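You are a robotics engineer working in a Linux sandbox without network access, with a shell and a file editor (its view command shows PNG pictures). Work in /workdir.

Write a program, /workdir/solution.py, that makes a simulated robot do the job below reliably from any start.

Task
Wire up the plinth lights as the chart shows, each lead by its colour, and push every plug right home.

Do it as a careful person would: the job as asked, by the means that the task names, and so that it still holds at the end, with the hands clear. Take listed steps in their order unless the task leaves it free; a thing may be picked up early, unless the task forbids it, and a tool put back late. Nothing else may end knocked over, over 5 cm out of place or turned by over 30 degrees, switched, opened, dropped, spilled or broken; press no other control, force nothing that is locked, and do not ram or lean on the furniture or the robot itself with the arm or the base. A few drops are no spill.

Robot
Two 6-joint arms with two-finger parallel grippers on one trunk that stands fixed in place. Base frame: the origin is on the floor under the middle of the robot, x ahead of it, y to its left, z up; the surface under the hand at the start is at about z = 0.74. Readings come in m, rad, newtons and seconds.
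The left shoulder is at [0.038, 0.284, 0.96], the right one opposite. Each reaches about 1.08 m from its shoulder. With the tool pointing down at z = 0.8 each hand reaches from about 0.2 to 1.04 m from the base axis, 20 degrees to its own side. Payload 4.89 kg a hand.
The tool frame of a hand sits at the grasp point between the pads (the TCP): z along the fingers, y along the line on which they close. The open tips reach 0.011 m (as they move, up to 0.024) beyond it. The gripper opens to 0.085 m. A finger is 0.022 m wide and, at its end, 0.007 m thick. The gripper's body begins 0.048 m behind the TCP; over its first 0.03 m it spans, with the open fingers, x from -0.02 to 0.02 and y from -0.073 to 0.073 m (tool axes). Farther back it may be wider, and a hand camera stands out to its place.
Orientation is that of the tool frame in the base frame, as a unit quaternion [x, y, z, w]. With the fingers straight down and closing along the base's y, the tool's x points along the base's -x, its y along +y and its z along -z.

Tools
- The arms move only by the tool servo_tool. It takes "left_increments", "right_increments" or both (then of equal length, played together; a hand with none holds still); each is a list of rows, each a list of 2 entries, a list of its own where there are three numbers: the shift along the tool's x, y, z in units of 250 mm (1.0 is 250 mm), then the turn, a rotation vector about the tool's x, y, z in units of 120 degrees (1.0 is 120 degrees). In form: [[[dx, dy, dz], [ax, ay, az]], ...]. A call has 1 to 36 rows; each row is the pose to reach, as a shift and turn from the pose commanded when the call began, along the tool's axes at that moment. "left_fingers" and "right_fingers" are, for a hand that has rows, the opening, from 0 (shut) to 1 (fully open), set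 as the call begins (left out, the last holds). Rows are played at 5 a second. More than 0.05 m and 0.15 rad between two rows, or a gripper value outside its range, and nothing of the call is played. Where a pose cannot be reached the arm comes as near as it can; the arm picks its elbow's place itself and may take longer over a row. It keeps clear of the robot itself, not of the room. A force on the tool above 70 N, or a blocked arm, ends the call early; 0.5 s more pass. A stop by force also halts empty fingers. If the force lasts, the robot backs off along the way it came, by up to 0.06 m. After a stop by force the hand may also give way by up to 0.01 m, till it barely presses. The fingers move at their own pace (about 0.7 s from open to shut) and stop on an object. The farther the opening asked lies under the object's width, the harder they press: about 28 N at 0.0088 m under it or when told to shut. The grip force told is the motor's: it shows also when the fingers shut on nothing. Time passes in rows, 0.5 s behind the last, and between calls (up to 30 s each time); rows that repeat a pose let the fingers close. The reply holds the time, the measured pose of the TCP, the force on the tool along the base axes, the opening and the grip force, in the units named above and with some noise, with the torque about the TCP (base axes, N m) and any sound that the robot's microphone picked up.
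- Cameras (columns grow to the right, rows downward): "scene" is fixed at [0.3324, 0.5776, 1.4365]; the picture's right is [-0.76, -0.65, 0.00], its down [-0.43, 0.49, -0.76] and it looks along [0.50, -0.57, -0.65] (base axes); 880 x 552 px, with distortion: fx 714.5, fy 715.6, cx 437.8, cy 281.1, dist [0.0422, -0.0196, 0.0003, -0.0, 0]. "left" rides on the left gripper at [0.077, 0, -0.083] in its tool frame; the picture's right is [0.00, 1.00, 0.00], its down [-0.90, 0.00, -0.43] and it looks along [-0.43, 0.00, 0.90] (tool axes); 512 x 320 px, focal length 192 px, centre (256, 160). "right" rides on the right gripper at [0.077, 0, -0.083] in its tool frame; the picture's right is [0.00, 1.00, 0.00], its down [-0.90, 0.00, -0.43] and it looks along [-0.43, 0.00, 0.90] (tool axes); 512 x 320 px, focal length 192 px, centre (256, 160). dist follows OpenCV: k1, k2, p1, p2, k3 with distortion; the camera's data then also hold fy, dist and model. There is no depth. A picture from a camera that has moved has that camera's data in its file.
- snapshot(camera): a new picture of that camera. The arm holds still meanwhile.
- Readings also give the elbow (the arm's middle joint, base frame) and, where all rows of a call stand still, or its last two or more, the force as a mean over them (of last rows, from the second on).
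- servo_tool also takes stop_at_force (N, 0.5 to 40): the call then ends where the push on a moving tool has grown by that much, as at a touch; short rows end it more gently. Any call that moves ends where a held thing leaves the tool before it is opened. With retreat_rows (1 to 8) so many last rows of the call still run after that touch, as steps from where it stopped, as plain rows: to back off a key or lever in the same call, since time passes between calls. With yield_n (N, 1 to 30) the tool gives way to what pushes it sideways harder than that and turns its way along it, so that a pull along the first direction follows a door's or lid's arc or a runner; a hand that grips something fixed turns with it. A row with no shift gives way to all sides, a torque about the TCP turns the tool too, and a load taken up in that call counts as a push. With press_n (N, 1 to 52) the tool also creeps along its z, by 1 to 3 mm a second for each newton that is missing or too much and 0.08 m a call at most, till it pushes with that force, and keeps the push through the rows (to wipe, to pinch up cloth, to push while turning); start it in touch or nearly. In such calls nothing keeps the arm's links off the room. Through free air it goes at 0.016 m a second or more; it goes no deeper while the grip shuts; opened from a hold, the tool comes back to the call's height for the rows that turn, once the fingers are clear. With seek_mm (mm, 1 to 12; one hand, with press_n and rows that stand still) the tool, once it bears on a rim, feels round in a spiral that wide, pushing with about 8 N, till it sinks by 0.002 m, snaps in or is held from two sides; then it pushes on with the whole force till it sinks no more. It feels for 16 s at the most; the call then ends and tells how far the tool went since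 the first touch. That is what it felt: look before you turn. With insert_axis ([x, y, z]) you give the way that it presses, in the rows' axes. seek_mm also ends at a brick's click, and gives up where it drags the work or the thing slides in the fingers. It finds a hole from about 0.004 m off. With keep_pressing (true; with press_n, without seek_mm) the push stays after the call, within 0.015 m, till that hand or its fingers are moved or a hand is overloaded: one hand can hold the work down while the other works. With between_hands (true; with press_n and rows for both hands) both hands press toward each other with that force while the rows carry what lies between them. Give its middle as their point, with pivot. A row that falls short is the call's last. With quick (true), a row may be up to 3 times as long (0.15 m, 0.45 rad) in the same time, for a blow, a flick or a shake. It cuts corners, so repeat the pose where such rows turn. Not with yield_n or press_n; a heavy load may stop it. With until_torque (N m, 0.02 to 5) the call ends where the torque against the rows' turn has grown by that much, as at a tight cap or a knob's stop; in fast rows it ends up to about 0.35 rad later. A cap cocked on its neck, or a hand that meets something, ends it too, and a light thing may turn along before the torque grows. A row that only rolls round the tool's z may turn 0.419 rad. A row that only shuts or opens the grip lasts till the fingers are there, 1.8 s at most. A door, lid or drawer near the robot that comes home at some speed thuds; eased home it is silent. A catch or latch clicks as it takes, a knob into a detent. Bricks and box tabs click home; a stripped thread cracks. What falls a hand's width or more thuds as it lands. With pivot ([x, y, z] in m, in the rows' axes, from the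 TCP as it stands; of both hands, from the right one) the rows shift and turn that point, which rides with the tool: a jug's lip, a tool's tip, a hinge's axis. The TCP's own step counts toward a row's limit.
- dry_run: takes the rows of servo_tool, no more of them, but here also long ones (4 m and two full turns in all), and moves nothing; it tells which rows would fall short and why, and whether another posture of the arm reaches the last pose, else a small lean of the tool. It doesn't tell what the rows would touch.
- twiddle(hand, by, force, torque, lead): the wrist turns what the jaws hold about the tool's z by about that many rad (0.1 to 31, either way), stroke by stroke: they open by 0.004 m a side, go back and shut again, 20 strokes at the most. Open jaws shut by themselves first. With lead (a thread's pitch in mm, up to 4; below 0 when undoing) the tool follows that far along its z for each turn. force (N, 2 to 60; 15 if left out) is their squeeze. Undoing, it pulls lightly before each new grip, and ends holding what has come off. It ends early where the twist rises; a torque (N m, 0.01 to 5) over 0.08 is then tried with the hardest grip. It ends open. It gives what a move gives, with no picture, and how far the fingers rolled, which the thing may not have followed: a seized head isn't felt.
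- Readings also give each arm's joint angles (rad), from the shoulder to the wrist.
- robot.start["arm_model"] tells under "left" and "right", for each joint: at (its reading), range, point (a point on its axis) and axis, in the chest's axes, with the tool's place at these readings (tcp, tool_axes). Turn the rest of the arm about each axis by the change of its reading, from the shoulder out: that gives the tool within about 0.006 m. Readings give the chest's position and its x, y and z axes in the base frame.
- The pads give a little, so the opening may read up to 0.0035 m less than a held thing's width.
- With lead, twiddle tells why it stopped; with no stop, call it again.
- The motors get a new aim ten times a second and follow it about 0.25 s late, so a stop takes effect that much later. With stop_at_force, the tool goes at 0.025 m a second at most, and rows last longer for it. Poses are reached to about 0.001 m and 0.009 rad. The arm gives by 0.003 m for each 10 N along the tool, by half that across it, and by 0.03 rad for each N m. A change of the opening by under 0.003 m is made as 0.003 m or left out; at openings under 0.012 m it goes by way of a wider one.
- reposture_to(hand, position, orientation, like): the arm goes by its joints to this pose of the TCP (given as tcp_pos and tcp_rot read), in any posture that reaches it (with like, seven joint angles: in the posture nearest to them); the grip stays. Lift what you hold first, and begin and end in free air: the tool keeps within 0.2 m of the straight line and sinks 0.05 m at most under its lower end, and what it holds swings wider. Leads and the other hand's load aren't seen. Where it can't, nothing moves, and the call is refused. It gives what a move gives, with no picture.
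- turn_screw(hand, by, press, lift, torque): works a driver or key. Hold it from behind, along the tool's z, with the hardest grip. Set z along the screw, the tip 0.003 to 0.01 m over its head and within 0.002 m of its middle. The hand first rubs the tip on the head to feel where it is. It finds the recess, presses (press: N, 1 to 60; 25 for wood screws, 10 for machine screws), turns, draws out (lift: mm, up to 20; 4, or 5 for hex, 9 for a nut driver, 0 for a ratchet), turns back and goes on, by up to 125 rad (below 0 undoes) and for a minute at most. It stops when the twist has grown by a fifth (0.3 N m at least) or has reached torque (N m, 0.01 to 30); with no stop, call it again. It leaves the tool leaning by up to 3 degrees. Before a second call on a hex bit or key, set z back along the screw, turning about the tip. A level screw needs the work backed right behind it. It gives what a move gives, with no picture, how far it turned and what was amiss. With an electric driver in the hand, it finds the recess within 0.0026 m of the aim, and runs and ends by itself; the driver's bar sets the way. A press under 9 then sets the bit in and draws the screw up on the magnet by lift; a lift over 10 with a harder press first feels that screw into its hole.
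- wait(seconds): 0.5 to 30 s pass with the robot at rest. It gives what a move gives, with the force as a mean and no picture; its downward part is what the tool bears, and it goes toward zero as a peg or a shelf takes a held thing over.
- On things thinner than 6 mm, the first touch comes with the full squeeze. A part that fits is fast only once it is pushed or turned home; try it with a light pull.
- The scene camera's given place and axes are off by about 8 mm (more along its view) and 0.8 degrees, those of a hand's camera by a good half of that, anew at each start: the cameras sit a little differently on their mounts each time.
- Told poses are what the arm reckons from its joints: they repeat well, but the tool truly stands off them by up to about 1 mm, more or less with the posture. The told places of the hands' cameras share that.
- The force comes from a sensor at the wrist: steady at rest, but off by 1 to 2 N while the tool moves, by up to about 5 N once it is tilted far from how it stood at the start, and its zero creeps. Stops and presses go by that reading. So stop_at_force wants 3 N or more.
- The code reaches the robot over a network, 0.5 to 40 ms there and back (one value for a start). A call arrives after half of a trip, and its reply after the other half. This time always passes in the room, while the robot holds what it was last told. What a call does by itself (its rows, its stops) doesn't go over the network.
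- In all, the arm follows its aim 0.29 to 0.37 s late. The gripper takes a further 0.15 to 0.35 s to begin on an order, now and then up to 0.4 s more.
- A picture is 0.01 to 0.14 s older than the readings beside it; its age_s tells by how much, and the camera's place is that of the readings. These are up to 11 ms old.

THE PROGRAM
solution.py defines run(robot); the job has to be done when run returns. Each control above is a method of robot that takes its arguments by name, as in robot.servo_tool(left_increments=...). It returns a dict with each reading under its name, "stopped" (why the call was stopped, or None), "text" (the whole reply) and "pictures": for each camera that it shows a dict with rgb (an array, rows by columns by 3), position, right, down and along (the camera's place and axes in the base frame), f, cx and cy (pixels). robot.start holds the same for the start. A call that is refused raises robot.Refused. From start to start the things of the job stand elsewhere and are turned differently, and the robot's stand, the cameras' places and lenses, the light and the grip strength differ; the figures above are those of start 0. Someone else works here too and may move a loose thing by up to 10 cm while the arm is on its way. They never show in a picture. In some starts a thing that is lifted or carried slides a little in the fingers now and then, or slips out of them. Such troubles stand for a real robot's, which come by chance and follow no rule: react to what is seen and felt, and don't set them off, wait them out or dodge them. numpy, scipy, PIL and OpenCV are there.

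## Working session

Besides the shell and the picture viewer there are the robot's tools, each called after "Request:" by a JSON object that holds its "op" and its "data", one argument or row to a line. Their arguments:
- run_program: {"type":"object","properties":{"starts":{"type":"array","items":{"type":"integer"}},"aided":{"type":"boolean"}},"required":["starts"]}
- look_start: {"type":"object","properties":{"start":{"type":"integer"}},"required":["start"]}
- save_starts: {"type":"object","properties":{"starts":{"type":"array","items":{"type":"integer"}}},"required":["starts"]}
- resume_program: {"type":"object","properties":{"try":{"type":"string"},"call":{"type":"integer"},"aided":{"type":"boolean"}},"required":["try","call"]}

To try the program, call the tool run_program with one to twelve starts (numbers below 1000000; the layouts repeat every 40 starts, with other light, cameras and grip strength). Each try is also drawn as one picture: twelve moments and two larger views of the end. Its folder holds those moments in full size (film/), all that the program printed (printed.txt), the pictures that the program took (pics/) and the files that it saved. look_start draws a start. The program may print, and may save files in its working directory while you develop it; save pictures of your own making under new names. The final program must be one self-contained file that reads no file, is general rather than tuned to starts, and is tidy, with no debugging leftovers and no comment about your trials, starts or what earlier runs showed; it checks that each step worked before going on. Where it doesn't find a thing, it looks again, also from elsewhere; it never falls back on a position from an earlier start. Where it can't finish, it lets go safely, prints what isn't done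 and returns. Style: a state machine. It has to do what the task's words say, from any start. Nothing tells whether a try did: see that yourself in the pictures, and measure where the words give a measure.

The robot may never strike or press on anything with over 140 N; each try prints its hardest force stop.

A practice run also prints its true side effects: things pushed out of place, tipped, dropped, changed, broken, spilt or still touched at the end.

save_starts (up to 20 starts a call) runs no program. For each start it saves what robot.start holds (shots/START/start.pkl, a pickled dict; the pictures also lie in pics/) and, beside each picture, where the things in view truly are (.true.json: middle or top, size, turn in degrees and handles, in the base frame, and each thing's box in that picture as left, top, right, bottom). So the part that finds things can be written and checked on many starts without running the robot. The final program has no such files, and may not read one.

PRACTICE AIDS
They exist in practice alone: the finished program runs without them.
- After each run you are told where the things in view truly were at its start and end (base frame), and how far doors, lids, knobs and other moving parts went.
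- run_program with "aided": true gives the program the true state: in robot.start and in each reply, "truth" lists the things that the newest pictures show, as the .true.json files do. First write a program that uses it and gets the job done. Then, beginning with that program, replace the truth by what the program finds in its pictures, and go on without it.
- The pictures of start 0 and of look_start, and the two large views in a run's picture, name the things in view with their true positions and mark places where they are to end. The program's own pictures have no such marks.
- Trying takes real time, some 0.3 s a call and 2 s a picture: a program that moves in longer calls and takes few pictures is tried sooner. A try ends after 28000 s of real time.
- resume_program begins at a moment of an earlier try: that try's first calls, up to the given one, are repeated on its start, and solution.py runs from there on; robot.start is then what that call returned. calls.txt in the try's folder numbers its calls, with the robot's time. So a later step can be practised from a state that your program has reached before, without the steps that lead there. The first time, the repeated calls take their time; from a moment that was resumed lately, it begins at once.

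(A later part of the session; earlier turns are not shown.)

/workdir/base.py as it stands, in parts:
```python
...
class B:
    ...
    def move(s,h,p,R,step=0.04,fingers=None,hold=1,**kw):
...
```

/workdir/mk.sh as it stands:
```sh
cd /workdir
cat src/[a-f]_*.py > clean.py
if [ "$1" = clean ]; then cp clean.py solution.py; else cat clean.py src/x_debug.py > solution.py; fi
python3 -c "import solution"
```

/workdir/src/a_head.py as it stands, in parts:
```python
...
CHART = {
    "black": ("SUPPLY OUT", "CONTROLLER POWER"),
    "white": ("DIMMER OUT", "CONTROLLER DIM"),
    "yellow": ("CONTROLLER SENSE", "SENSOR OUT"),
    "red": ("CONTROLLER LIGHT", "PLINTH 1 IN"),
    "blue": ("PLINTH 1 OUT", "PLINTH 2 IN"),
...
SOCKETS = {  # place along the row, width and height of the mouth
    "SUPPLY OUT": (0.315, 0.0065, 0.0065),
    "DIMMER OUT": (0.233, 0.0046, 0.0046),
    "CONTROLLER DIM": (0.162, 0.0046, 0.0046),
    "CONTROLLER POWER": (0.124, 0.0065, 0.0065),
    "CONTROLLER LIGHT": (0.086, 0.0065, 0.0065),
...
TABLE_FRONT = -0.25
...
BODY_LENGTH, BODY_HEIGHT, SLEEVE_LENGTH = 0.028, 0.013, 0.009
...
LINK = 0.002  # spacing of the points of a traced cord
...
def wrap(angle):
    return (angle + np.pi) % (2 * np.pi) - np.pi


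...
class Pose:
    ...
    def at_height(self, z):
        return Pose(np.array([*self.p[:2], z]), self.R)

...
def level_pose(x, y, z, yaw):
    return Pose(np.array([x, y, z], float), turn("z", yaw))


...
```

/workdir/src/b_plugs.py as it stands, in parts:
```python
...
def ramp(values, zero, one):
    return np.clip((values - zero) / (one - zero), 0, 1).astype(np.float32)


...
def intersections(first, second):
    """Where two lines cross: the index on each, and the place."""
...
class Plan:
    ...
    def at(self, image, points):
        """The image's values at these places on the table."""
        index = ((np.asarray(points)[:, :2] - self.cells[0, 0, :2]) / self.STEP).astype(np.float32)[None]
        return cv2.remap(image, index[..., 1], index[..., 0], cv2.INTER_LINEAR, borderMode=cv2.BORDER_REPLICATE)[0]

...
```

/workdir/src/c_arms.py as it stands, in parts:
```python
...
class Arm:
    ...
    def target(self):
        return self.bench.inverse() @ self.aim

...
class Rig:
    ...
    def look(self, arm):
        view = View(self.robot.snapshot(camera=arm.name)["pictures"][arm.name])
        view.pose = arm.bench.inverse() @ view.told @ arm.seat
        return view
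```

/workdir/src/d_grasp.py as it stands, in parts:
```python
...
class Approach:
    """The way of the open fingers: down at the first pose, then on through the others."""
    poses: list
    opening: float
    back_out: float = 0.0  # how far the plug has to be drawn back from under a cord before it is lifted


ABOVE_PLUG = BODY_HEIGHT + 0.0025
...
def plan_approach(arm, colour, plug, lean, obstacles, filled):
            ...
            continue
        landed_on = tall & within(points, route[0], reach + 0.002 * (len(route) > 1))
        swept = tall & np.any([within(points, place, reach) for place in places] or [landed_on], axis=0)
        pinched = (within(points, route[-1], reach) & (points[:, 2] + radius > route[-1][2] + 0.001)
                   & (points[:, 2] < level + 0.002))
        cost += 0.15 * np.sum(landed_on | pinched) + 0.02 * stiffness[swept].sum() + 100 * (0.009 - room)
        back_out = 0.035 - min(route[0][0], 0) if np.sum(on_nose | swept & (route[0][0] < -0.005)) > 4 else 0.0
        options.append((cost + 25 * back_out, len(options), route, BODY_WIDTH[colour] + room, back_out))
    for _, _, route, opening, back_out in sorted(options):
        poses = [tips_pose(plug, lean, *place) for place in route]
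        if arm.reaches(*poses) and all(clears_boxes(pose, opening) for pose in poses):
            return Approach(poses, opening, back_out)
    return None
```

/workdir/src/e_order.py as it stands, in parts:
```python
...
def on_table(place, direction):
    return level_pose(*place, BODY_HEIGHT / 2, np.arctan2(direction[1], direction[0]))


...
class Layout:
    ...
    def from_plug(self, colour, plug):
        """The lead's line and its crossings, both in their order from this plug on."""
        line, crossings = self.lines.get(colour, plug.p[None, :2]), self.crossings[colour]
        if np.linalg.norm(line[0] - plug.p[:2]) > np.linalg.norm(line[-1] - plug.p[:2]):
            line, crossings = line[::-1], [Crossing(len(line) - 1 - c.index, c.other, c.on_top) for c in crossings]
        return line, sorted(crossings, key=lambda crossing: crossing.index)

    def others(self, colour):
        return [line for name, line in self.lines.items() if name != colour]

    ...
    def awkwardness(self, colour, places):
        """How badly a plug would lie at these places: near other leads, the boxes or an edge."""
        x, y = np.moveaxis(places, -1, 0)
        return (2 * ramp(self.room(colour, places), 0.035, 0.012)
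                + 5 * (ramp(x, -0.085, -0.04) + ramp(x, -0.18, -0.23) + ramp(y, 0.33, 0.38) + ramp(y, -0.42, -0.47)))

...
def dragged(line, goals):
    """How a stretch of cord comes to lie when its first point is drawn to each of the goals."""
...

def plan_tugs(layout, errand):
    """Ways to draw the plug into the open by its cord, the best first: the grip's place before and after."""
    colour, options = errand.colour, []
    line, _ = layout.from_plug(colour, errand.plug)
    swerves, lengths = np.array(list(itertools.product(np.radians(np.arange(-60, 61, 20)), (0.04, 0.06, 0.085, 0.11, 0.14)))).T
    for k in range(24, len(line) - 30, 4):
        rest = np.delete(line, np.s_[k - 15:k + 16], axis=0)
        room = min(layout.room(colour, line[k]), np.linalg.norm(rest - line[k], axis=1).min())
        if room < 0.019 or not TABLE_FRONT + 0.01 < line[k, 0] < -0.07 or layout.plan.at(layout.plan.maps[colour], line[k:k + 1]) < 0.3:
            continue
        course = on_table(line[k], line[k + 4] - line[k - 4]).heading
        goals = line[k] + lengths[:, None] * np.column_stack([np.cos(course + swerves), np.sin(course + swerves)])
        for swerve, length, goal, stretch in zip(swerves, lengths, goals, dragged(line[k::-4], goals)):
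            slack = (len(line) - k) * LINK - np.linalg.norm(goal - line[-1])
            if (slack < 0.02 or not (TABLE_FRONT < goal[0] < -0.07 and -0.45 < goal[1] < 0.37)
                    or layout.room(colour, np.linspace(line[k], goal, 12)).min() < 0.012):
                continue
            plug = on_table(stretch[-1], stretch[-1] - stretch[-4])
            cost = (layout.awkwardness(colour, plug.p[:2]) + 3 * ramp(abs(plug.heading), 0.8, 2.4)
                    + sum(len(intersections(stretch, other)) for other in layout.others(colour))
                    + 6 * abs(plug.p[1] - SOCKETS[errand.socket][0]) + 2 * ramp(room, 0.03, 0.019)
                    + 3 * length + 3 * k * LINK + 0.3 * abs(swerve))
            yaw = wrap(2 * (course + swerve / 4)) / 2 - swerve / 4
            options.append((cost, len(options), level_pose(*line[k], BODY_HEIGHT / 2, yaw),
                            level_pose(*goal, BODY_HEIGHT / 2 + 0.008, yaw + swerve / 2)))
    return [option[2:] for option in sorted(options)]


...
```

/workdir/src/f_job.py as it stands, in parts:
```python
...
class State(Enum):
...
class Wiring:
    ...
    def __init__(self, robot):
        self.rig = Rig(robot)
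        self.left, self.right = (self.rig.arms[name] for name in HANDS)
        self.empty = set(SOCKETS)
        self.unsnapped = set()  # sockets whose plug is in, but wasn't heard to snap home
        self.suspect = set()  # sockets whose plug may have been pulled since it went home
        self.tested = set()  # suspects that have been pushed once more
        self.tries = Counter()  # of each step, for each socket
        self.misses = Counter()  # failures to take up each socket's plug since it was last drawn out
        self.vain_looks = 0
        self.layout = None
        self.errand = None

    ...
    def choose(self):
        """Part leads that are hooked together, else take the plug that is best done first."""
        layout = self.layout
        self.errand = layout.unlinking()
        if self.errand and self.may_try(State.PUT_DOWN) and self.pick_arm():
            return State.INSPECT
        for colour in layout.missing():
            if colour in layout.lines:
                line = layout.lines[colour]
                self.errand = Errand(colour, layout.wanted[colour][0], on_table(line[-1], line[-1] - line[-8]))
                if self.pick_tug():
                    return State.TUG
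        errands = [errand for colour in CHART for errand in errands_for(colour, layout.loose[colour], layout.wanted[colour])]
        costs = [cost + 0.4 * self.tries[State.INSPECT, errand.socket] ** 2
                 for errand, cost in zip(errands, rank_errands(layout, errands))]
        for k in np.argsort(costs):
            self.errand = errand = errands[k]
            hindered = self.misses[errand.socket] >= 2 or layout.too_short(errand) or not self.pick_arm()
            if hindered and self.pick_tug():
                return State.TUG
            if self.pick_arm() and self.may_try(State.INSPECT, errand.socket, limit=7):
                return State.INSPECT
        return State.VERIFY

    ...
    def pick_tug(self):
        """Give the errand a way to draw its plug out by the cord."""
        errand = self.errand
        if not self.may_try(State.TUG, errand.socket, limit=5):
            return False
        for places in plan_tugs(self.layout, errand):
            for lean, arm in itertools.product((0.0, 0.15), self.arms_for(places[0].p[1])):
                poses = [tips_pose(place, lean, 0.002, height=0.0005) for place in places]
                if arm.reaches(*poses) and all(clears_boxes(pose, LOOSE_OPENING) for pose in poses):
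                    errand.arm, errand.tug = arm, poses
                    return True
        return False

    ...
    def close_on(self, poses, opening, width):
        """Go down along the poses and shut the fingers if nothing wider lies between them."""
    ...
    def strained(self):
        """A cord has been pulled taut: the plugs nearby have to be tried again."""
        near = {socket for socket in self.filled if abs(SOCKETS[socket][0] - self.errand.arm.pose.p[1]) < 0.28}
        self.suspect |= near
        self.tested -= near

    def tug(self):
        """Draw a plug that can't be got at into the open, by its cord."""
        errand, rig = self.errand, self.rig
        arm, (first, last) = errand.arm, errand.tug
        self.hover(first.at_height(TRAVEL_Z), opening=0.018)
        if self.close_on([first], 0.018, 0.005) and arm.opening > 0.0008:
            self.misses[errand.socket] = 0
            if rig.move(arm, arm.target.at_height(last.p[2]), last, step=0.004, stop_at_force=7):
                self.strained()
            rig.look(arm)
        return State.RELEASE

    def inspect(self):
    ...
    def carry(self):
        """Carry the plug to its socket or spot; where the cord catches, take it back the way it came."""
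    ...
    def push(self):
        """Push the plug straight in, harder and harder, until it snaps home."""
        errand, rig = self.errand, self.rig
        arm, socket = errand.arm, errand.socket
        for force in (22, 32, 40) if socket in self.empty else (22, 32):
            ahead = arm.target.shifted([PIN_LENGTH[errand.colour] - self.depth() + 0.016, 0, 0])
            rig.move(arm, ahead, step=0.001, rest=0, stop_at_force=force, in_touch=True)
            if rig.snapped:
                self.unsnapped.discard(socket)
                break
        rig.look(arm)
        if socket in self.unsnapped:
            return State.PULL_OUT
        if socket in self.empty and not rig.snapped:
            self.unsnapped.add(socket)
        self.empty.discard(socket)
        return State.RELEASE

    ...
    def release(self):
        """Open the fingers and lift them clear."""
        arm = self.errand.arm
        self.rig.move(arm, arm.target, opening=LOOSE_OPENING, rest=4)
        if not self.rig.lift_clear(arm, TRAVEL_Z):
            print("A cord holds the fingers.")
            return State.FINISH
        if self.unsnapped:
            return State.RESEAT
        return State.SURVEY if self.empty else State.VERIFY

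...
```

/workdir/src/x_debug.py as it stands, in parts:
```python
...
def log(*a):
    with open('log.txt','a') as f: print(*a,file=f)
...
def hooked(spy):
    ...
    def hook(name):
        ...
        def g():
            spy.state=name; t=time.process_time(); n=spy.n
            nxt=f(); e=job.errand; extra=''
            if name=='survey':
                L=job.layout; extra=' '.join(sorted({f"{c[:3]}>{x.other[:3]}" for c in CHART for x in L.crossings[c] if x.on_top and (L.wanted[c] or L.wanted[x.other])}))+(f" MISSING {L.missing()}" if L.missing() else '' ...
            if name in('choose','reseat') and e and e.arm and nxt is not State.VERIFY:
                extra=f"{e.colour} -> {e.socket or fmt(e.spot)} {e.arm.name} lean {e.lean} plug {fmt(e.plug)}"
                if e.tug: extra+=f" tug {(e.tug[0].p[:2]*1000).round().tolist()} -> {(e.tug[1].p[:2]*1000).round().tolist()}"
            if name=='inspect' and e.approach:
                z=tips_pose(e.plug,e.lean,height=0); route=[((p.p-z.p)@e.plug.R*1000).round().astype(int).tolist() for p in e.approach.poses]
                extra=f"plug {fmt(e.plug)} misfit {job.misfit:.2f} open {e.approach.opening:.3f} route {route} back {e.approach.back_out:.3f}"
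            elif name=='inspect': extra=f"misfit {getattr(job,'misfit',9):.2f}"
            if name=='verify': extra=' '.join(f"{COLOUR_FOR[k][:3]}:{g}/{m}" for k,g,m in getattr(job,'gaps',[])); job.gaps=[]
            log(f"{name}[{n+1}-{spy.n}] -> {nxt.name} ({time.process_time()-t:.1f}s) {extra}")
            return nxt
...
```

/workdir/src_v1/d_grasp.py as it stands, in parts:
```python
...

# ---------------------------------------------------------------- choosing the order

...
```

View /workdir/runs/014_start15/film.png

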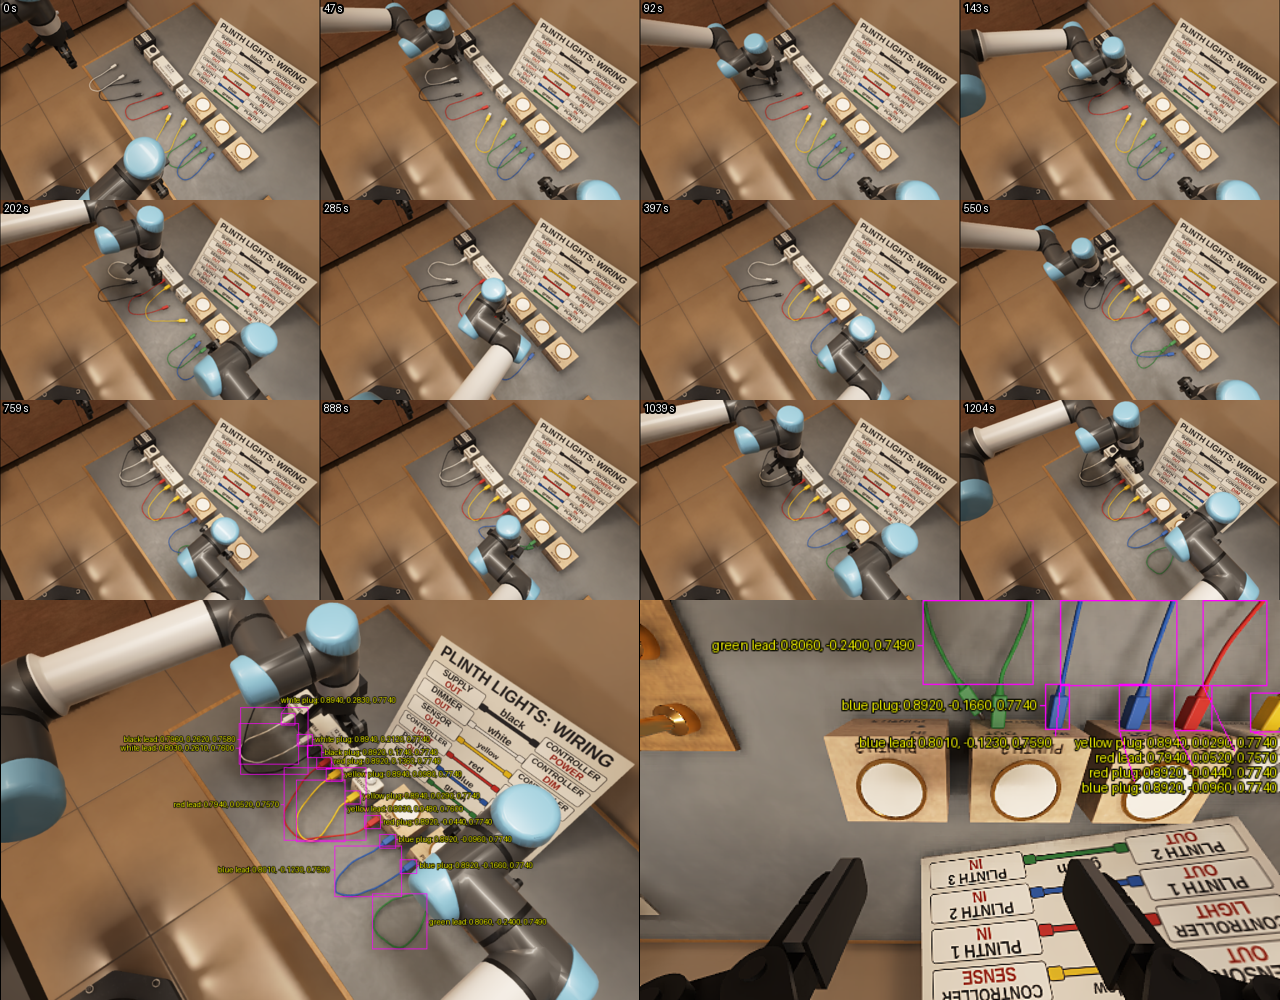

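```bash
cd /workdir && cp -r src src_v2 && python3 - <<'EOF'
import re
def sub(f,a,b,n=1):
    s=open(f).read(); assert s.count(a)>=1,(f,a); open(f,'w').write(s.replace(a,b,n))
E='src/e_order.py'; F='src/f_job.py'; D='src/d_grasp.py'; X='src/x_debug.py'
sub(E,"""        if np.linalg.norm(line[0] - plug.p[:2]) > np.linalg.norm(line[-1] - plug.p[:2]):
""","""        behind = plug.carry(np.outer(np.arange(len(line[:30])) * -LINK, [1, 0, 0]))[:, :2]
        if np.linalg.norm(line[:30] - behind) > np.linalg.norm(line[::-1][:30] - behind):
""")
s=open(E).read()
a=s.index("def plan_tugs"); b=s.index("# ---------------------------------------------------------------- choosing the order")
s=s[:a]+'''def tugs_along(layout, errand, line):
    """Ways to draw the plug at the line's start into the open: the cost, and the grip's place before and after."""
    colour = errand.colour
    swerves, lengths = np.array(list(itertools.product(np.radians(np.arange(-60, 61, 20)), (0.04, 0.06, 0.085, 0.11, 0.14)))).T
    for k in range(24, len(line) - 30, 4):
        rest = np.delete(line, np.s_[k - 15:k + 16], axis=0)
        room = min(layout.room(colour, line[k]), np.linalg.norm(rest - line[k], axis=1).min())
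        if room < 0.019 or not TABLE_FRONT + 0.01 < line[k, 0] < -0.07 or layout.plan.at(layout.plan.maps[colour], line[k:k + 1]) < 0.3:
            continue
        course = on_table(line[k], line[k + 4] - line[k - 4]).heading
        goals = line[k] + lengths[:, None] * np.column_stack([np.cos(course + swerves), np.sin(course + swerves)])
        for swerve, length, goal, stretch in zip(swerves, lengths, goals, dragged(line[k::-4], goals)):
            slack = (len(line) - k) * LINK - np.linalg.norm(goal - line[-1])
            if (slack < 0.02 or not (TABLE_FRONT < goal[0] < -0.07 and -0.45 < goal[1] < 0.37)
                    or layout.room(colour, np.linspace(line[k], goal, 12)).min() < 0.012):
                continue
            plug = on_table(stretch[-1], stretch[-1] - stretch[-4])
            cost = (layout.awkwardness(colour, plug.p[:2]) + 3 * ramp(abs(plug.heading), 0.8, 2.4)
                    + sum(len(intersections(stretch, other)) for other in layout.others(colour))
                    + 6 * abs(plug.p[1] - SOCKETS[errand.socket][0]) + 2 * ramp(room, 0.03, 0.019)
                    + 3 * length + 3 * k * LINK + 0.3 * abs(swerve))
            yaw = wrap(2 * (course + swerve / 4)) / 2 - swerve / 4
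            yield cost, level_pose(*line[k], BODY_HEIGHT / 2, yaw), level_pose(*goal, BODY_HEIGHT / 2 + 0.008, yaw + swerve / 2)


def plan_tugs(layout, errand, earlier):
    """The ways to tug, the best first; grips near the earlier ones come last.

    Where both ends of the lead lie together, either leg of its loop may lead to the plug.
    """
    line, _ = layout.from_plug(errand.colour, errand.plug)
    options = list(tugs_along(layout, errand, line))
    if np.linalg.norm(line[-1] - errand.plug.p[:2]) < 0.04:
        options += [(cost + 2, first, last) for cost, first, last in tugs_along(layout, errand, line[::-1])]
    options.sort(key=lambda option: option[0] + sum(6 * ramp(np.linalg.norm(option[1].p[:2] - place[:2]), 0.08, 0.02)
                                                    for place in earlier))
    return [option[1:] for option in options]


'''+s[b:]
open(E,'w').write(s)
sub(F,"""        self.tries = Counter()""","""        self.given_up = set()
        self.vain_grips = {colour: [] for colour in CHART}  # places where a tug at the cord has failed
        self.tries = Counter()""")
sub(F,"""                return State.INSPECT
        return State.VERIFY
""","""                return State.INSPECT
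        self.given_up = set(self.empty)
        return State.VERIFY
""")
sub(F,"""errand.socket, limit=5):
            return False
        for places in plan_tugs(self.layout, errand):""","""errand.socket, limit=7):
            return False
        for places in plan_tugs(self.layout, errand, self.vain_grips[errand.colour]):""")
sub(F,"""        if self.close_on([first], 0.018, 0.005) and arm.opening > 0.0008:
            self.misses[errand.socket] = 0
            if rig.move(arm, arm.target.at_height(last.p[2]), last, step=0.004, stop_at_force=7):
                self.strained()
            rig.look(arm)
        return State.RELEASE
""","""        if not self.close_on([first], 0.018, 0.005) or arm.opening < 0.0008:
            self.vain_grips[errand.colour].append(first.p)
        elif rig.move(arm, arm.target.at_height(last.p[2]), last, step=0.004, stop_at_force=5):
            self.vain_grips[errand.colour].append(first.p)
            self.strained()
        else:
            self.misses[errand.socket] = 0
        rig.look(arm)
        return State.RELEASE
""")
sub(F,"""        if socket in self.empty and not rig.snapped:
            self.unsnapped.add(socket)
        self.empty.discard(socket)
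""","""        if socket in self.empty:
            self.empty.remove(socket)
            self.tested.discard(socket)
            if not rig.snapped:
                self.unsnapped.add(socket)
""")
sub(F,"return State.SURVEY if self.empty else State.VERIFY","return State.SURVEY if self.empty - self.given_up else State.VERIFY")
sub(D,"""    back_out: float = 0.0  # how far the plug has to be drawn back from under a cord before it is lifted
""","""    back_out: float = 0.0  # how far the plug has to be drawn back from under a cord before it is lifted
    cost: float = 0.0
""")
sub(D,"for _, _, route, opening, back_out in sorted(options):","for cost, _, route, opening, back_out in sorted(options):")
sub(D,"return Approach(poses, opening, back_out)","return Approach(poses, opening, back_out, cost)")
sub(X,"back {e.approach.back_out:.3f}","back {e.approach.back_out:.3f} cost {e.approach.cost:.1f}")
EOF
cat > odd.py <<'EOF'
import sys,glob,re
def episodes(d):
    ep=[]; cur=[]
    for l in open(d+'/log.txt'):
        cur.append(l.rstrip())
        if l.startswith('release') or l.startswith('calibrate'): ep.append(cur); cur=[]
    return ep+[cur]
if __name__=='__main__':
  for d in sorted(glob.glob('/workdir/runs/'+sys.argv[1]),key=lambda d:int(d.split('start')[-1])):
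    E=episodes(d); print('==',d.split('/')[-1],len(E)-2,'episodes',open(d+'/printed.txt').read().strip()[:200])
    for e in E:
        t='\n'.join(e); st=[l.split('[')[0] for l in e if re.match(r'[a-z_]+\[',l)]
        if st==['find_row','calibrate']: continue
        normal=st==['survey','choose','inspect','grasp','carry','enter','push','release'] and 'snap' in t and 'limit' not in t and 'SEEK' not in t and 'Traceback' not in t
        if normal or st==['verify','finish'] and 'Traceback' not in t: continue
        g=lambda k:([l for l in e if l.startswith(k)] or [''])[0]
        h=g('choose') or g('reseat'); i=g('inspect'); n=re.search(r'\[(\d+)',[l for l in e if re.match(r'[a-z_]+\[',l)][0]).group(1) if st else ''
        v=g('verify'); v=' '.join(x for x in v.split(') ')[-1].split() if ':' in x and (float(x.split(':')[1].split('/')[0])>0.6 or float(x.split('/')[1])>=0.3)) if v else ''
        print(' ',n,re.sub(r'.*?\(.*?s\) | lean \S+|CONTROLLER |\.[05](?=[\],])','',h),'|',' '.join(s[:4] for s in st if s not in('choose','release')),'|',' '.join(k for k in('MISSING','SEEK','limit','snap','thud','left the','Traceback') if k in t),'|',i.split('route')[-1].replace(' back 0.000','').replace(', ',',') if 'route' in i else i.split(') ')[-1],v)
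EOF
sh mk.sh; python3 odd.py '014*' | cut -c1-200 | head -8
```

```text
== 014_start15 20 episodes 
  361 blue -> PLINTH 2 IN right plug [-43, -297] -30deg | surv insp |  | misfit 0.08 
  377 blue -> PLINTH 2 IN right plug [-43, -297] -30deg tug [-163, -185] -> [-131, -106] | surv tug |  |  
  392 blue -> PLINTH 2 IN right plug [-75, -273] -50deg | surv insp gras |  |  [[15,-15,16],[0,0,16],[0,0,5]] 
  410 blue -> PLINTH 2 IN right plug [-72, -273] -50deg | surv insp gras |  |  [[-60,0,2],[0,0,2]] back 0.095 
  430 green -> PLINTH 3 IN right plug [-24, -278] 10deg | surv insp |  | misfit 0.12 
  446 green -> PLINTH 3 IN right plug [-24, -278] 10deg tug [-84, -228] -> [-144, -167] | surv tug |  |  
  461 green -> PLINTH 3 IN right plug [-24, -276] 10deg | surv insp |  | misfit 0.10 
```

Request:
{"op": "run_program", "data": {
  "starts": [2,4,9,14,15,5,6,7,8,10,11,12],
  "aided": true
}}

```text
start 2: the program ran to its end; ended at 966 s after 520 calls; force stops 0; side effects: none; picture: runs/015_start2/film.png
truly, at the start (base frame, m): black lead middle [0.672, 0.107, 0.744]; black plug middle [0.768, 0.181, 0.746], turned -64.0 degrees; black plug middle [0.778, 0.097, 0.746], turned -71.0 degrees; white lead middle [0.693, 0.35, 0.743]; white plug middle [0.793, 0.365, 0.746], turned -102.0 degrees; white plug middle [0.778, 0.294, 0.746], turned -102.0 degrees; yellow lead middle [0.647, -0.161, 0.743]; yellow plug middle [0.718, -0.086, 0.746], turned -64.0 degrees; yellow plug middle [0.747, -0.152, 0.747], turned -65.0 degrees; red lead middle [0.647, 0.019, 0.743]; red plug middle [0.732, 0.1, 0.746], turned -66.0 degrees; red plug middle [0.758, 0.022, 0.746], turned -67.0 degrees; blue lead middle [0.645, -0.321, 0.743]; blue plug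 middle [0.742, -0.345, 0.746], turned -125.0 degrees; blue plug middle [0.701, -0.404, 0.746], turned -125.0 degrees; green lead middle [0.665, -0.192, 0.744]
truly, at the end (base frame, m): black lead middle [0.747, 0.215, 0.755]; black plug middle [0.842, 0.124, 0.774], turned -90.0 degrees; white lead middle [0.751, 0.197, 0.759]; white plug middle [0.844, 0.233, 0.774], turned -90.0 degrees; white plug middle [0.844, 0.162, 0.774], turned -90.0 degrees; yellow lead middle [0.751, 0.014, 0.759]; yellow plug middle [0.844, 0.048, 0.774], turned -90.0 degrees; yellow plug middle [0.844, -0.021, 0.774], turned -90.0 degrees; red lead middle [0.744, -0.004, 0.756]; red plug middle [0.842, 0.086, 0.774], turned -90.0 degrees; red plug middle [0.842, -0.094, 0.774], turned -90.0 degrees; blue lead middle [0.758, -0.183, 0.759]; blue plug middle [0.842, -0.216, 0.774], turned -90.0 degrees; blue plug middle [0.842, -0.146, 0.774], turned -89.0 degrees; green lead middle [0.774, -0.262, 0.766]; green plug middle [0.842, -0.268, 0.774], turned -90.0 degrees

start 4: the program ran to its end; ended at 706 s after 427 calls; force stops 0; side effects: none; picture: runs/015_start4/film.png
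truly, at the start (base frame, m): black lead middle [0.731, 0.221, 0.743]; black plug middle [0.836, 0.272, 0.746], turned -95.0 degrees; black plug middle [0.829, 0.2, 0.746], turned -95.0 degrees; white lead middle [0.643, 0.237, 0.743]; white plug middle [0.738, 0.273, 0.746], turned -90.0 degrees; white plug middle [0.738, 0.201, 0.747], turned -90.0 degrees; yellow lead middle [0.731, -0.068, 0.743]; yellow plug middle [0.816, -0.013, 0.746], turned -78.0 degrees; yellow plug middle [0.831, -0.083, 0.746], turned -78.0 degrees; red lead middle [0.716, 0.116, 0.743]; red plug middle [0.826, 0.144, 0.746], turned -94.0 degrees; red plug middle [0.82, 0.072, 0.746], turned -94.0 degrees; blue lead middle [0.656, -0.209, 0.743]; blue plug middle [0.744, -0.164, 0.746], turned -84.0 degrees; blue plug middle [0.752, -0.235, 0.746], turned -84.0 degrees; green lead middle [0.757, -0.158, 0.743]
truly, at the end (base frame, m): black lead middle [0.799, 0.255, 0.756]; black plug middle [0.892, 0.365, 0.774], turned -90.0 degrees; black plug middle [0.892, 0.174, 0.774], turned -90.0 degrees; white lead middle [0.803, 0.257, 0.757]; white plug middle [0.894, 0.283, 0.774], turned -90.0 degrees; white plug middle [0.894, 0.212, 0.774], turned -90.0 degrees; yellow lead middle [0.81, 0.07, 0.76]; yellow plug middle [0.894, 0.029, 0.774], turned -90.0 degrees; yellow plug middle [0.894, 0.098, 0.774], turned -90.0 degrees; red lead middle [0.794, 0.042, 0.757]; red plug middle [0.892, 0.136, 0.774], turned -90.0 degrees; red plug middle [0.892, -0.044, 0.774], turned -90.0 degrees; blue lead middle [0.801, -0.13, 0.758]; blue plug middle [0.892, -0.096, 0.774], turned -90.0 degrees; blue plug middle [0.892, -0.166, 0.774], turned -90.0 degrees; green lead middle [0.802, -0.252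, 0.758]

start 9: the program ran to its end; ended at 950 s after 533 calls; force stops 0; side effects: none; picture: runs/015_start9/film.png
truly, at the start (base frame, m): black lead middle [0.741, 0.096, 0.743]; black plug middle [0.834, 0.148, 0.746], turned -82.0 degrees; black plug middle [0.858, 0.079, 0.746], turned -84.0 degrees; white lead middle [0.689, 0.332, 0.743]; white plug middle [0.775, 0.385, 0.746], turned -79.0 degrees; white plug middle [0.789, 0.314, 0.746], turned -79.0 degrees; yellow lead middle [0.678, -0.008, 0.743]; yellow plug middle [0.779, -0.018, 0.746], turned -116.0 degrees; yellow plug middle [0.747, -0.082, 0.746], turned -116.0 degrees; red lead middle [0.722, 0.096, 0.745]; red plug middle [0.849, 0.116, 0.746], turned -90.0 degrees; red plug middle [0.803, 0.039, 0.746], turned -95.0 degrees; blue lead middle [0.72, -0.378, 0.743]; blue plug middle [0.785, -0.303, 0.746], turned -62.0 degrees; blue plug middle [0.819, -0.366, 0.746], turned -62.0 degrees; green lead middle [0.712, -0.167, 0.743]
truly, at the end (base frame, m): black lead middle [0.795, 0.269, 0.757]; black plug middle [0.892, 0.365, 0.774], turned -90.0 degrees; black plug middle [0.892, 0.174, 0.774], turned -90.0 degrees; white lead middle [0.802, 0.248, 0.758]; white plug middle [0.894, 0.283, 0.774], turned -90.0 degrees; white plug middle [0.894, 0.212, 0.774], turned -90.0 degrees; yellow lead middle [0.801, 0.063, 0.758]; yellow plug middle [0.894, 0.098, 0.774], turned -90.0 degrees; yellow plug middle [0.894, 0.029, 0.774], turned -90.0 degrees; red lead middle [0.794, 0.046, 0.756]; red plug middle [0.892, 0.136, 0.774], turned -90.0 degrees; red plug middle [0.892, -0.044, 0.774], turned -90.0 degrees; blue lead middle [0.801, -0.131, 0.758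]; blue plug middle [0.892, -0.096, 0.774], turned -90.0 degrees; blue plug middle [0.892, -0.166, 0.774], turned -90.0 degrees; green lead middle [0.801, -0.253, 0.758]

start 14: the program ran to its end; ended at 716 s after 435 calls; force stops 0; side effects: none; picture: runs/015_start14/film.png
truly, at the start (base frame, m): black lead middle [0.665, 0.128, 0.743]; black plug middle [0.776, 0.175, 0.746], turned -75.0 degrees; black plug middle [0.767, 0.097, 0.746], turned -84.0 degrees; white lead middle [0.637, 0.34, 0.743]; white plug middle [0.737, 0.322, 0.746], turned -121.0 degrees; white plug middle [0.7, 0.26, 0.746], turned -121.0 degrees; yellow lead middle [0.673, -0.087, 0.743]; yellow plug middle [0.771, -0.065, 0.746], turned -98.0 degrees; yellow plug middle [0.761, -0.136, 0.746], turned -98.0 degrees; red lead middle [0.695, 0.037, 0.743]; red plug middle [0.809, 0.049, 0.746], turned -92.0 degrees; red plug middle [0.792, -0.016, 0.746], turned -104.0 degrees; blue lead middle [0.699, -0.377, 0.743]; blue plug middle [0.774, -0.312, 0.746], turned -70.0 degrees; blue plug middle [0.798, -0.379, 0.746], turned -70.0 degrees; green lead middle [0.681, -0.259, 0.743]
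truly, at the end (base frame, m): black lead middle [0.745, 0.222, 0.757]; black plug middle [0.842, 0.315, 0.774], turned -90.0 degrees; black plug middle [0.842, 0.124, 0.774], turned -90.0 degrees; white lead middle [0.751, 0.195, 0.759]; white plug middle [0.844, 0.233, 0.774], turned -90.0 degrees; white plug middle [0.844, 0.162, 0.774], turned -90.0 degrees; yellow lead middle [0.751, 0.017, 0.76]; yellow plug middle [0.844, 0.048, 0.774], turned -90.0 degrees; yellow plug middle [0.844, -0.021, 0.774], turned -90.0 degrees; red lead middle [0.744, -0.005, 0.757]; red plug middle [0.842, 0.086, 0.774], turned -90.0 degrees; red plug middle [0.842, -0.094, 0.774], turned -90.0 degrees; blue lead middle [0.757, -0.206, 0.762]; blue plug middle [0.842, -0.146, 0.774], turned -89.0 degrees; blue plug middle [0.842, -0.216, 0.774], turned -90.0 degrees; green lead middle [0.752, -0.295, 0.759]

start 15: the program ran to its end; ended at 911 s after 549 calls; force stops 0; side effects: none; picture: runs/015_start15/film.png
truly, at the start (base frame, m): black lead middle [0.687, 0.232, 0.743]; black plug middle [0.8, 0.219, 0.746], turned -114.0 degrees; black plug middle [0.769, 0.155, 0.746], turned -115.0 degrees; white lead middle [0.663, 0.315, 0.744]; white plug middle [0.759, 0.351, 0.746], turned -88.0 degrees; white plug middle [0.758, 0.28, 0.746], turned -91.0 degrees; yellow lead middle [0.752, -0.087, 0.743]; yellow plug middle [0.815, -0.015, 0.746], turned -62.0 degrees; yellow plug middle [0.856, -0.073, 0.746], turned -67.0 degrees; red lead middle [0.737, 0.092, 0.743]; red plug middle [0.85, 0.102, 0.746], turned -104.0 degrees; red plug middle [0.833, 0.032, 0.746], turned -104.0 degrees; blue lead middle [0.76, -0.235, 0.744]; blue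 plug middle [0.845, -0.183, 0.746], turned -80.0 degrees; blue plug middle [0.858, -0.254, 0.746], turned -80.0 degrees; green lead middle [0.756, -0.18, 0.743]
truly, at the end (base frame, m): black lead middle [0.795, 0.268, 0.757]; black plug middle [0.892, 0.365, 0.774], turned -89.0 degrees; black plug middle [0.892, 0.174, 0.774], turned -90.0 degrees; white lead middle [0.809, 0.276, 0.763]; white plug middle [0.894, 0.283, 0.774], turned -90.0 degrees; white plug middle [0.894, 0.212, 0.774], turned -91.0 degrees; yellow lead middle [0.825, 0.071, 0.763]; yellow plug middle [0.894, 0.098, 0.774], turned -90.0 degrees; yellow plug middle [0.894, 0.029, 0.774], turned -90.0 degrees; red lead middle [0.794, 0.047, 0.756]; red plug middle [0.892, 0.136, 0.774], turned -89.0 degrees; red plug middle [0.892, -0.044, 0.774], turned -90.0 degrees; blue lead middle [0.801, -0.131, 0.758]; blue plug middle [0.892, -0.096, 0.774], turned -90.0 degrees; blue plug middle [0.892, -0.166, 0.774], turned -90.0 degrees; green lead middle [0.805, -0.242, 0.758]

start 5: the program ran to its end; ended at 908 s after 557 calls; force stops 0; side effects: none; picture: runs/015_start5/film.png
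truly, at the start (base frame, m): black lead middle [0.751, 0.208, 0.743]; black plug middle [0.863, 0.22, 0.746], turned -103.0 degrees; black plug middle [0.847, 0.15, 0.746], turned -103.0 degrees; white lead middle [0.767, 0.3, 0.743]; white plug middle [0.864, 0.33, 0.746], turned -94.0 degrees; white plug middle [0.859, 0.258, 0.746], turned -94.0 degrees; yellow lead middle [0.646, -0.005, 0.745]; yellow plug middle [0.741, 0.02, 0.746], turned -94.0 degrees; yellow plug middle [0.74, -0.04, 0.746], turned -93.0 degrees; red lead middle [0.704, 0.008, 0.743]; red plug middle [0.799, 0.075, 0.746], turned -76.0 degrees; red plug middle [0.813, 0.004, 0.746], turned -70.0 degrees; blue lead middle [0.686, -0.285, 0.744]; blue plug middle [0.775, -0.241, 0.747], turned -84.0 degrees; blue plug middle [0.782, -0.312, 0.746], turned -85.0 degrees; green lead middle [0.763, -0.227, 0.743]
truly, at the end (base frame, m): black lead middle [0.795, 0.219, 0.756]; black plug middle [0.892, 0.315, 0.774], turned -90.0 degrees; black plug middle [0.892, 0.124, 0.774], turned -90.0 degrees; white lead middle [0.795, 0.223, 0.751]; white plug middle [0.865, 0.326, 0.746], turned -60.0 degrees; white plug middle [0.894, 0.162, 0.774], turned -90.0 degrees; yellow lead middle [0.802, 0.001, 0.76]; yellow plug middle [0.894, 0.048, 0.774], turned -90.0 degrees; yellow plug middle [0.894, -0.021, 0.774], turned -90.0 degrees; red lead middle [0.794, 0.004, 0.757]; red plug middle [0.892, 0.086, 0.774], turned -90.0 degrees; red plug middle [0.892, -0.094, 0.774], turned -90.0 degrees; blue lead middle [0.801, -0.181, 0.758]; blue plug middle [0.892, -0.146, 0.774], turned -90.0 degrees; blue plug middle [0.892, -0.216, 0.774], turned -90.0 degrees; green lead middle [0.802, -0.298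, 0.757]
Not done: the white plug is not home in DIMMER OUT.

start 6: the program ran to its end; ended at 867 s after 484 calls; force stops 0; side effects: none; picture: runs/015_start6/film.png
truly, at the start (base frame, m): black lead middle [0.635, 0.059, 0.743]; black plug middle [0.742, 0.095, 0.746], turned -90.0 degrees; black plug middle [0.742, 0.023, 0.746], turned -90.0 degrees; white lead middle [0.608, 0.144, 0.743]; white plug middle [0.691, 0.201, 0.746], turned -76.0 degrees; white plug middle [0.708, 0.131, 0.746], turned -76.0 degrees; yellow lead middle [0.703, -0.229, 0.743]; yellow plug middle [0.791, -0.189, 0.746], turned -80.0 degrees; yellow plug middle [0.804, -0.259, 0.746], turned -80.0 degrees; red lead middle [0.682, -0.042, 0.743]; red plug middle [0.794, -0.059, 0.746], turned -117.0 degrees; red plug middle [0.76, -0.123, 0.746], turned -117.0 degrees; blue lead middle [0.677, -0.496, 0.743]; blue plug middle [0.754, -0.432, 0.746], turned -71.0 degrees; blue plug middle [0.777, -0.5, 0.746], turned -71.0 degrees; green lead middle [0.617, -0.288, 0.743]
truly, at the end (base frame, m): black lead middle [0.745, 0.121, 0.757]; black plug middle [0.842, 0.214, 0.774], turned -88.0 degrees; black plug middle [0.842, 0.024, 0.774], turned -90.0 degrees; white lead middle [0.82, 0.137, 0.772]; white plug middle [0.844, 0.062, 0.774], turned -90.0 degrees; white plug middle [0.844, 0.133, 0.774], turned -90.0 degrees; yellow lead middle [0.752, -0.074, 0.758]; yellow plug middle [0.844, -0.052, 0.774], turned -90.0 degrees; yellow plug middle [0.844, -0.121, 0.774], turned -90.0 degrees; red lead middle [0.744, -0.103, 0.757]; red plug middle [0.842, -0.014, 0.774], turned -90.0 degrees; red plug middle [0.842, -0.194, 0.774], turned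 -90.0 degrees; blue lead middle [0.751, -0.283, 0.758]; blue plug middle [0.842, -0.246, 0.774], turned -90.0 degrees; blue plug middle [0.842, -0.316, 0.774], turned -90.0 degrees; green lead middle [0.754, -0.418, 0.758]

start 7: the program ran to its end; ended at 705 s after 407 calls; force stops 0; side effects: none; picture: runs/015_start7/film.png
truly, at the start (base frame, m): black lead middle [0.733, 0.126, 0.743]; black plug middle [0.825, 0.192, 0.746], turned -73.0 degrees; black plug middle [0.846, 0.123, 0.746], turned -73.0 degrees; white lead middle [0.661, 0.243, 0.743]; white plug middle [0.741, 0.306, 0.746], turned -73.0 degrees; white plug middle [0.762, 0.237, 0.746], turned -73.0 degrees; yellow lead middle [0.702, -0.075, 0.743]; yellow plug middle [0.803, -0.087, 0.746], turned -118.0 degrees; yellow plug middle [0.769, -0.151, 0.746], turned -118.0 degrees; red lead middle [0.732, 0.015, 0.743]; red plug middle [0.833, 0.065, 0.746], turned -82.0 degrees; red plug middle [0.843, -0.006, 0.746], turned -82.0 degrees; blue lead middle [0.67, -0.374, 0.743]; blue plug middle [0.763, -0.34, 0.746], turned -91.0 degrees; blue plug middle [0.762, -0.412, 0.746], turned -91.0 degrees; green lead middle [0.751, -0.23, 0.743]
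truly, at the end (base frame, m): black lead middle [0.795, 0.22, 0.757]; black plug middle [0.892, 0.315, 0.774], turned -90.0 degrees; black plug middle [0.892, 0.124, 0.774], turned -90.0 degrees; white lead middle [0.801, 0.195, 0.76]; white plug middle [0.894, 0.233, 0.774], turned -90.0 degrees; white plug middle [0.894, 0.162, 0.774], turned -90.0 degrees; yellow lead middle [0.801, 0.013, 0.758]; yellow plug middle [0.894, 0.048, 0.774], turned -90.0 degrees; yellow plug middle [0.894, -0.021, 0.774], turned -90.0 degrees; red lead middle [0.794, -0.003, 0.756]; red plug middle [0.892, 0.086, 0.774], turned -90.0 degrees; red plug middle [0.892, -0.094, 0.774], turned -90.0 degrees; blue lead middle [0.801, -0.181, 0.758]; blue plug middle [0.892, -0.146, 0.774], turned -90.0 degrees; blue plug middle [0.892, -0.216, 0.774], turned -90.0 degrees; green lead middle [0.802, -0.302, 0.758]

start 8: the program ran to its end; ended at 744 s after 433 calls; force stops 0; side effects: none; picture: runs/015_start8/film.png
truly, at the start (base frame, m): black lead middle [0.639, 0.199, 0.743]; black plug middle [0.753, 0.192, 0.746], turned -108.0 degrees; black plug middle [0.724, 0.126, 0.746], turned -115.0 degrees; white lead middle [0.702, 0.273, 0.743]; white plug middle [0.786, 0.329, 0.746], turned -77.0 degrees; white plug middle [0.804, 0.259, 0.746], turned -77.0 degrees; yellow lead middle [0.701, -0.077, 0.743]; yellow plug middle [0.801, -0.058, 0.746], turned -100.0 degrees; yellow plug middle [0.788, -0.129, 0.746], turned -100.0 degrees; red lead middle [0.672, 0.042, 0.743]; red plug middle [0.785, 0.053, 0.746], turned -103.0 degrees; red plug middle [0.768, -0.017, 0.746], turned -103.0 degrees; blue lead middle [0.674, -0.391, 0.743];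 blue plug middle [0.748, -0.325, 0.746], turned -69.0 degrees; blue plug middle [0.774, -0.392, 0.746], turned -69.0 degrees; green lead middle [0.613, -0.234, 0.743]
truly, at the end (base frame, m): black lead middle [0.746, 0.215, 0.757]; black plug middle [0.842, 0.315, 0.774], turned -90.0 degrees; black plug middle [0.842, 0.124, 0.774], turned -90.0 degrees; white lead middle [0.756, 0.219, 0.761]; white plug middle [0.844, 0.233, 0.774], turned -90.0 degrees; white plug middle [0.844, 0.162, 0.774], turned -90.0 degrees; yellow lead middle [0.751, 0.017, 0.759]; yellow plug middle [0.844, 0.048, 0.774], turned -90.0 degrees; yellow plug middle [0.844, -0.021, 0.774], turned -90.0 degrees; red lead middle [0.744, -0.005, 0.757]; red plug middle [0.842, 0.086, 0.774], turned -90.0 degrees; red plug middle [0.842, -0.094, 0.774], turned -91.0 degrees; blue lead middle [0.751, -0.182, 0.758]; blue plug middle [0.842, -0.146, 0.774], turned -90.0 degrees; blue plug middle [0.842, -0.216, 0.774], turned -90.0 degrees; green lead middle [0.753, -0.315, 0.758]

start 10: the program ran to its end; ended at 1018 s after 583 calls; force stops 0; side effects: none; picture: runs/015_start10/film.png
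truly, at the start (base frame, m): black lead middle [0.632, 0.145, 0.743]; black plug middle [0.74, 0.179, 0.747], turned -92.0 degrees; black plug middle [0.738, 0.107, 0.746], turned -91.0 degrees; white lead middle [0.708, 0.192, 0.743]; white plug middle [0.795, 0.245, 0.746], turned -79.0 degrees; white plug middle [0.808, 0.174, 0.746], turned -79.0 degrees; yellow lead middle [0.589, 0.015, 0.742]; yellow plug middle [0.688, 0.037, 0.747], turned -98.0 degrees; yellow plug middle [0.677, -0.034, 0.746], turned -98.0 degrees; red lead middle [0.681, 0.027, 0.743]; red plug middle [0.78, 0.058, 0.746], turned -84.0 degrees; red plug middle [0.787, -0.014, 0.746], turned -84.0 degrees; blue lead middle [0.68, -0.445, 0.743]; blue plug middle [0.741, -0.365, 0.746], turned -59.0 degrees; blue plug middle [0.779, -0.427, 0.746], turned -59.0 degrees; green lead middle [0.712, -0.183, 0.743]
truly, at the end (base frame, m): black lead middle [0.745, 0.219, 0.756]; black plug middle [0.842, 0.315, 0.774], turned -89.0 degrees; black plug middle [0.842, 0.124, 0.774], turned -90.0 degrees; white lead middle [0.751, 0.197, 0.76]; white plug middle [0.844, 0.233, 0.774], turned -90.0 degrees; white plug middle [0.844, 0.162, 0.774], turned -90.0 degrees; yellow lead middle [0.754, 0.024, 0.756]; yellow plug middle [0.844, 0.048, 0.774], turned -90.0 degrees; yellow plug middle [0.844, -0.021, 0.774], turned -90.0 degrees; red lead middle [0.768, 0.001, 0.762]; red plug middle [0.842, -0.094, 0.774], turned -90.0 degrees; red plug middle [0.842, 0.086, 0.774], turned -90.0 degrees; blue lead middle [0.751, -0.179, 0.758]; blue plug middle [0.842, -0.146, 0.774], turned -90.0 degrees; blue plug middle [0.842, -0.216, 0.774], turned -90.0 degrees; green lead middle [0.751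, -0.302, 0.758]

start 11: the program ran to its end; ended at 814 s after 465 calls; force stops 0; side effects: none; picture: runs/015_start11/film.png
truly, at the start (base frame, m): black lead middle [0.672, 0.193, 0.743]; black plug middle [0.784, 0.179, 0.746], turned -116.0 degrees; black plug middle [0.753, 0.114, 0.746], turned -116.0 degrees; white lead middle [0.702, 0.278, 0.743]; white plug middle [0.788, 0.332, 0.746], turned -78.0 degrees; white plug middle [0.802, 0.262, 0.746], turned -78.0 degrees; yellow lead middle [0.688, -0.087, 0.743]; yellow plug middle [0.787, -0.065, 0.746], turned -98.0 degrees; yellow plug middle [0.777, -0.136, 0.746], turned -98.0 degrees; red lead middle [0.701, 0.001, 0.743]; red plug middle [0.804, 0.046, 0.746], turned -85.0 degrees; red plug middle [0.81, -0.026, 0.746], turned -85.0 degrees; blue lead middle [0.647, -0.295, 0.744]; blue plug middle [0.735, -0.248, 0.747], turned -83.0 degrees; blue plug middle [0.744, -0.319, 0.746], turned -83.0 degrees; green lead middle [0.719, -0.244, 0.743]
truly, at the end (base frame, m): black lead middle [0.745, 0.218, 0.757]; black plug middle [0.842, 0.315, 0.774], turned -89.0 degrees; black plug middle [0.842, 0.124, 0.774], turned -90.0 degrees; white lead middle [0.751, 0.194, 0.76]; white plug middle [0.844, 0.233, 0.774], turned -90.0 degrees; white plug middle [0.844, 0.162, 0.774], turned -90.0 degrees; yellow lead middle [0.751, 0.017, 0.76]; yellow plug middle [0.844, 0.048, 0.774], turned -90.0 degrees; yellow plug middle [0.844, -0.021, 0.774], turned -90.0 degrees; red lead middle [0.744, -0.005, 0.757]; red plug middle [0.842, 0.086, 0.774], turned -89.0 degrees; red plug middle [0.842, -0.094, 0.774], turned -90.0 degrees; blue lead middle [0.751, -0.181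, 0.759]; blue plug middle [0.842, -0.146, 0.774], turned -90.0 degrees; blue plug middle [0.842, -0.216, 0.774], turned -90.0 degrees; green lead middle [0.754, -0.295, 0.759]

start 12: the program ran to its end; ended at 738 s after 432 calls; force stops 0; side effects: none; picture: runs/015_start12/film.png
truly, at the start (base frame, m): black lead middle [0.64, 0.132, 0.744]; black plug middle [0.751, 0.149, 0.746], turned -100.0 degrees; black plug middle [0.739, 0.078, 0.746], turned -100.0 degrees; white lead middle [0.688, 0.322, 0.743]; white plug middle [0.758, 0.395, 0.746], turned -64.0 degrees; white plug middle [0.79, 0.33, 0.746], turned -64.0 degrees; yellow lead middle [0.715, -0.099, 0.743]; yellow plug middle [0.808, -0.058, 0.746], turned -87.0 degrees; yellow plug middle [0.812, -0.13, 0.746], turned -87.0 degrees; red lead middle [0.695, 0.09, 0.743]; red plug middle [0.807, 0.107, 0.746], turned -100.0 degrees; red plug middle [0.795, 0.036, 0.746], turned -100.0 degrees; blue lead middle [0.613, -0.216, 0.743]; blue plug middle [0.705, -0.179, 0.746], turned -89.0 degrees; blue plug middle [0.706, -0.251, 0.746], turned -89.0 degrees; green lead middle [0.605, -0.091, 0.743]
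truly, at the end (base frame, m): black lead middle [0.745, 0.27, 0.757]; black plug middle [0.842, 0.365, 0.774], turned -89.0 degrees; black plug middle [0.842, 0.174, 0.774], turned -90.0 degrees; white lead middle [0.751, 0.245, 0.76]; white plug middle [0.844, 0.283, 0.774], turned -90.0 degrees; white plug middle [0.844, 0.212, 0.774], turned -90.0 degrees; yellow lead middle [0.751, 0.063, 0.759]; yellow plug middle [0.844, 0.098, 0.774], turned -90.0 degrees; yellow plug middle [0.843, 0.029, 0.775], turned -90.0 degrees; red lead middle [0.744, 0.047, 0.757]; red plug middle [0.842, 0.136, 0.774], turned -90.0 degrees; red plug middle [0.842, -0.044, 0.774], turned -90.0 degrees; blue lead middle [0.752, -0.123, 0.758]; blue plug middle [0.842, -0.096, 0.774], turned -90.0 degrees; blue plug middle [0.842, -0.166, 0.774], turned -90.0 degrees; green lead middle [0.751, -0.254, 0.758]
```

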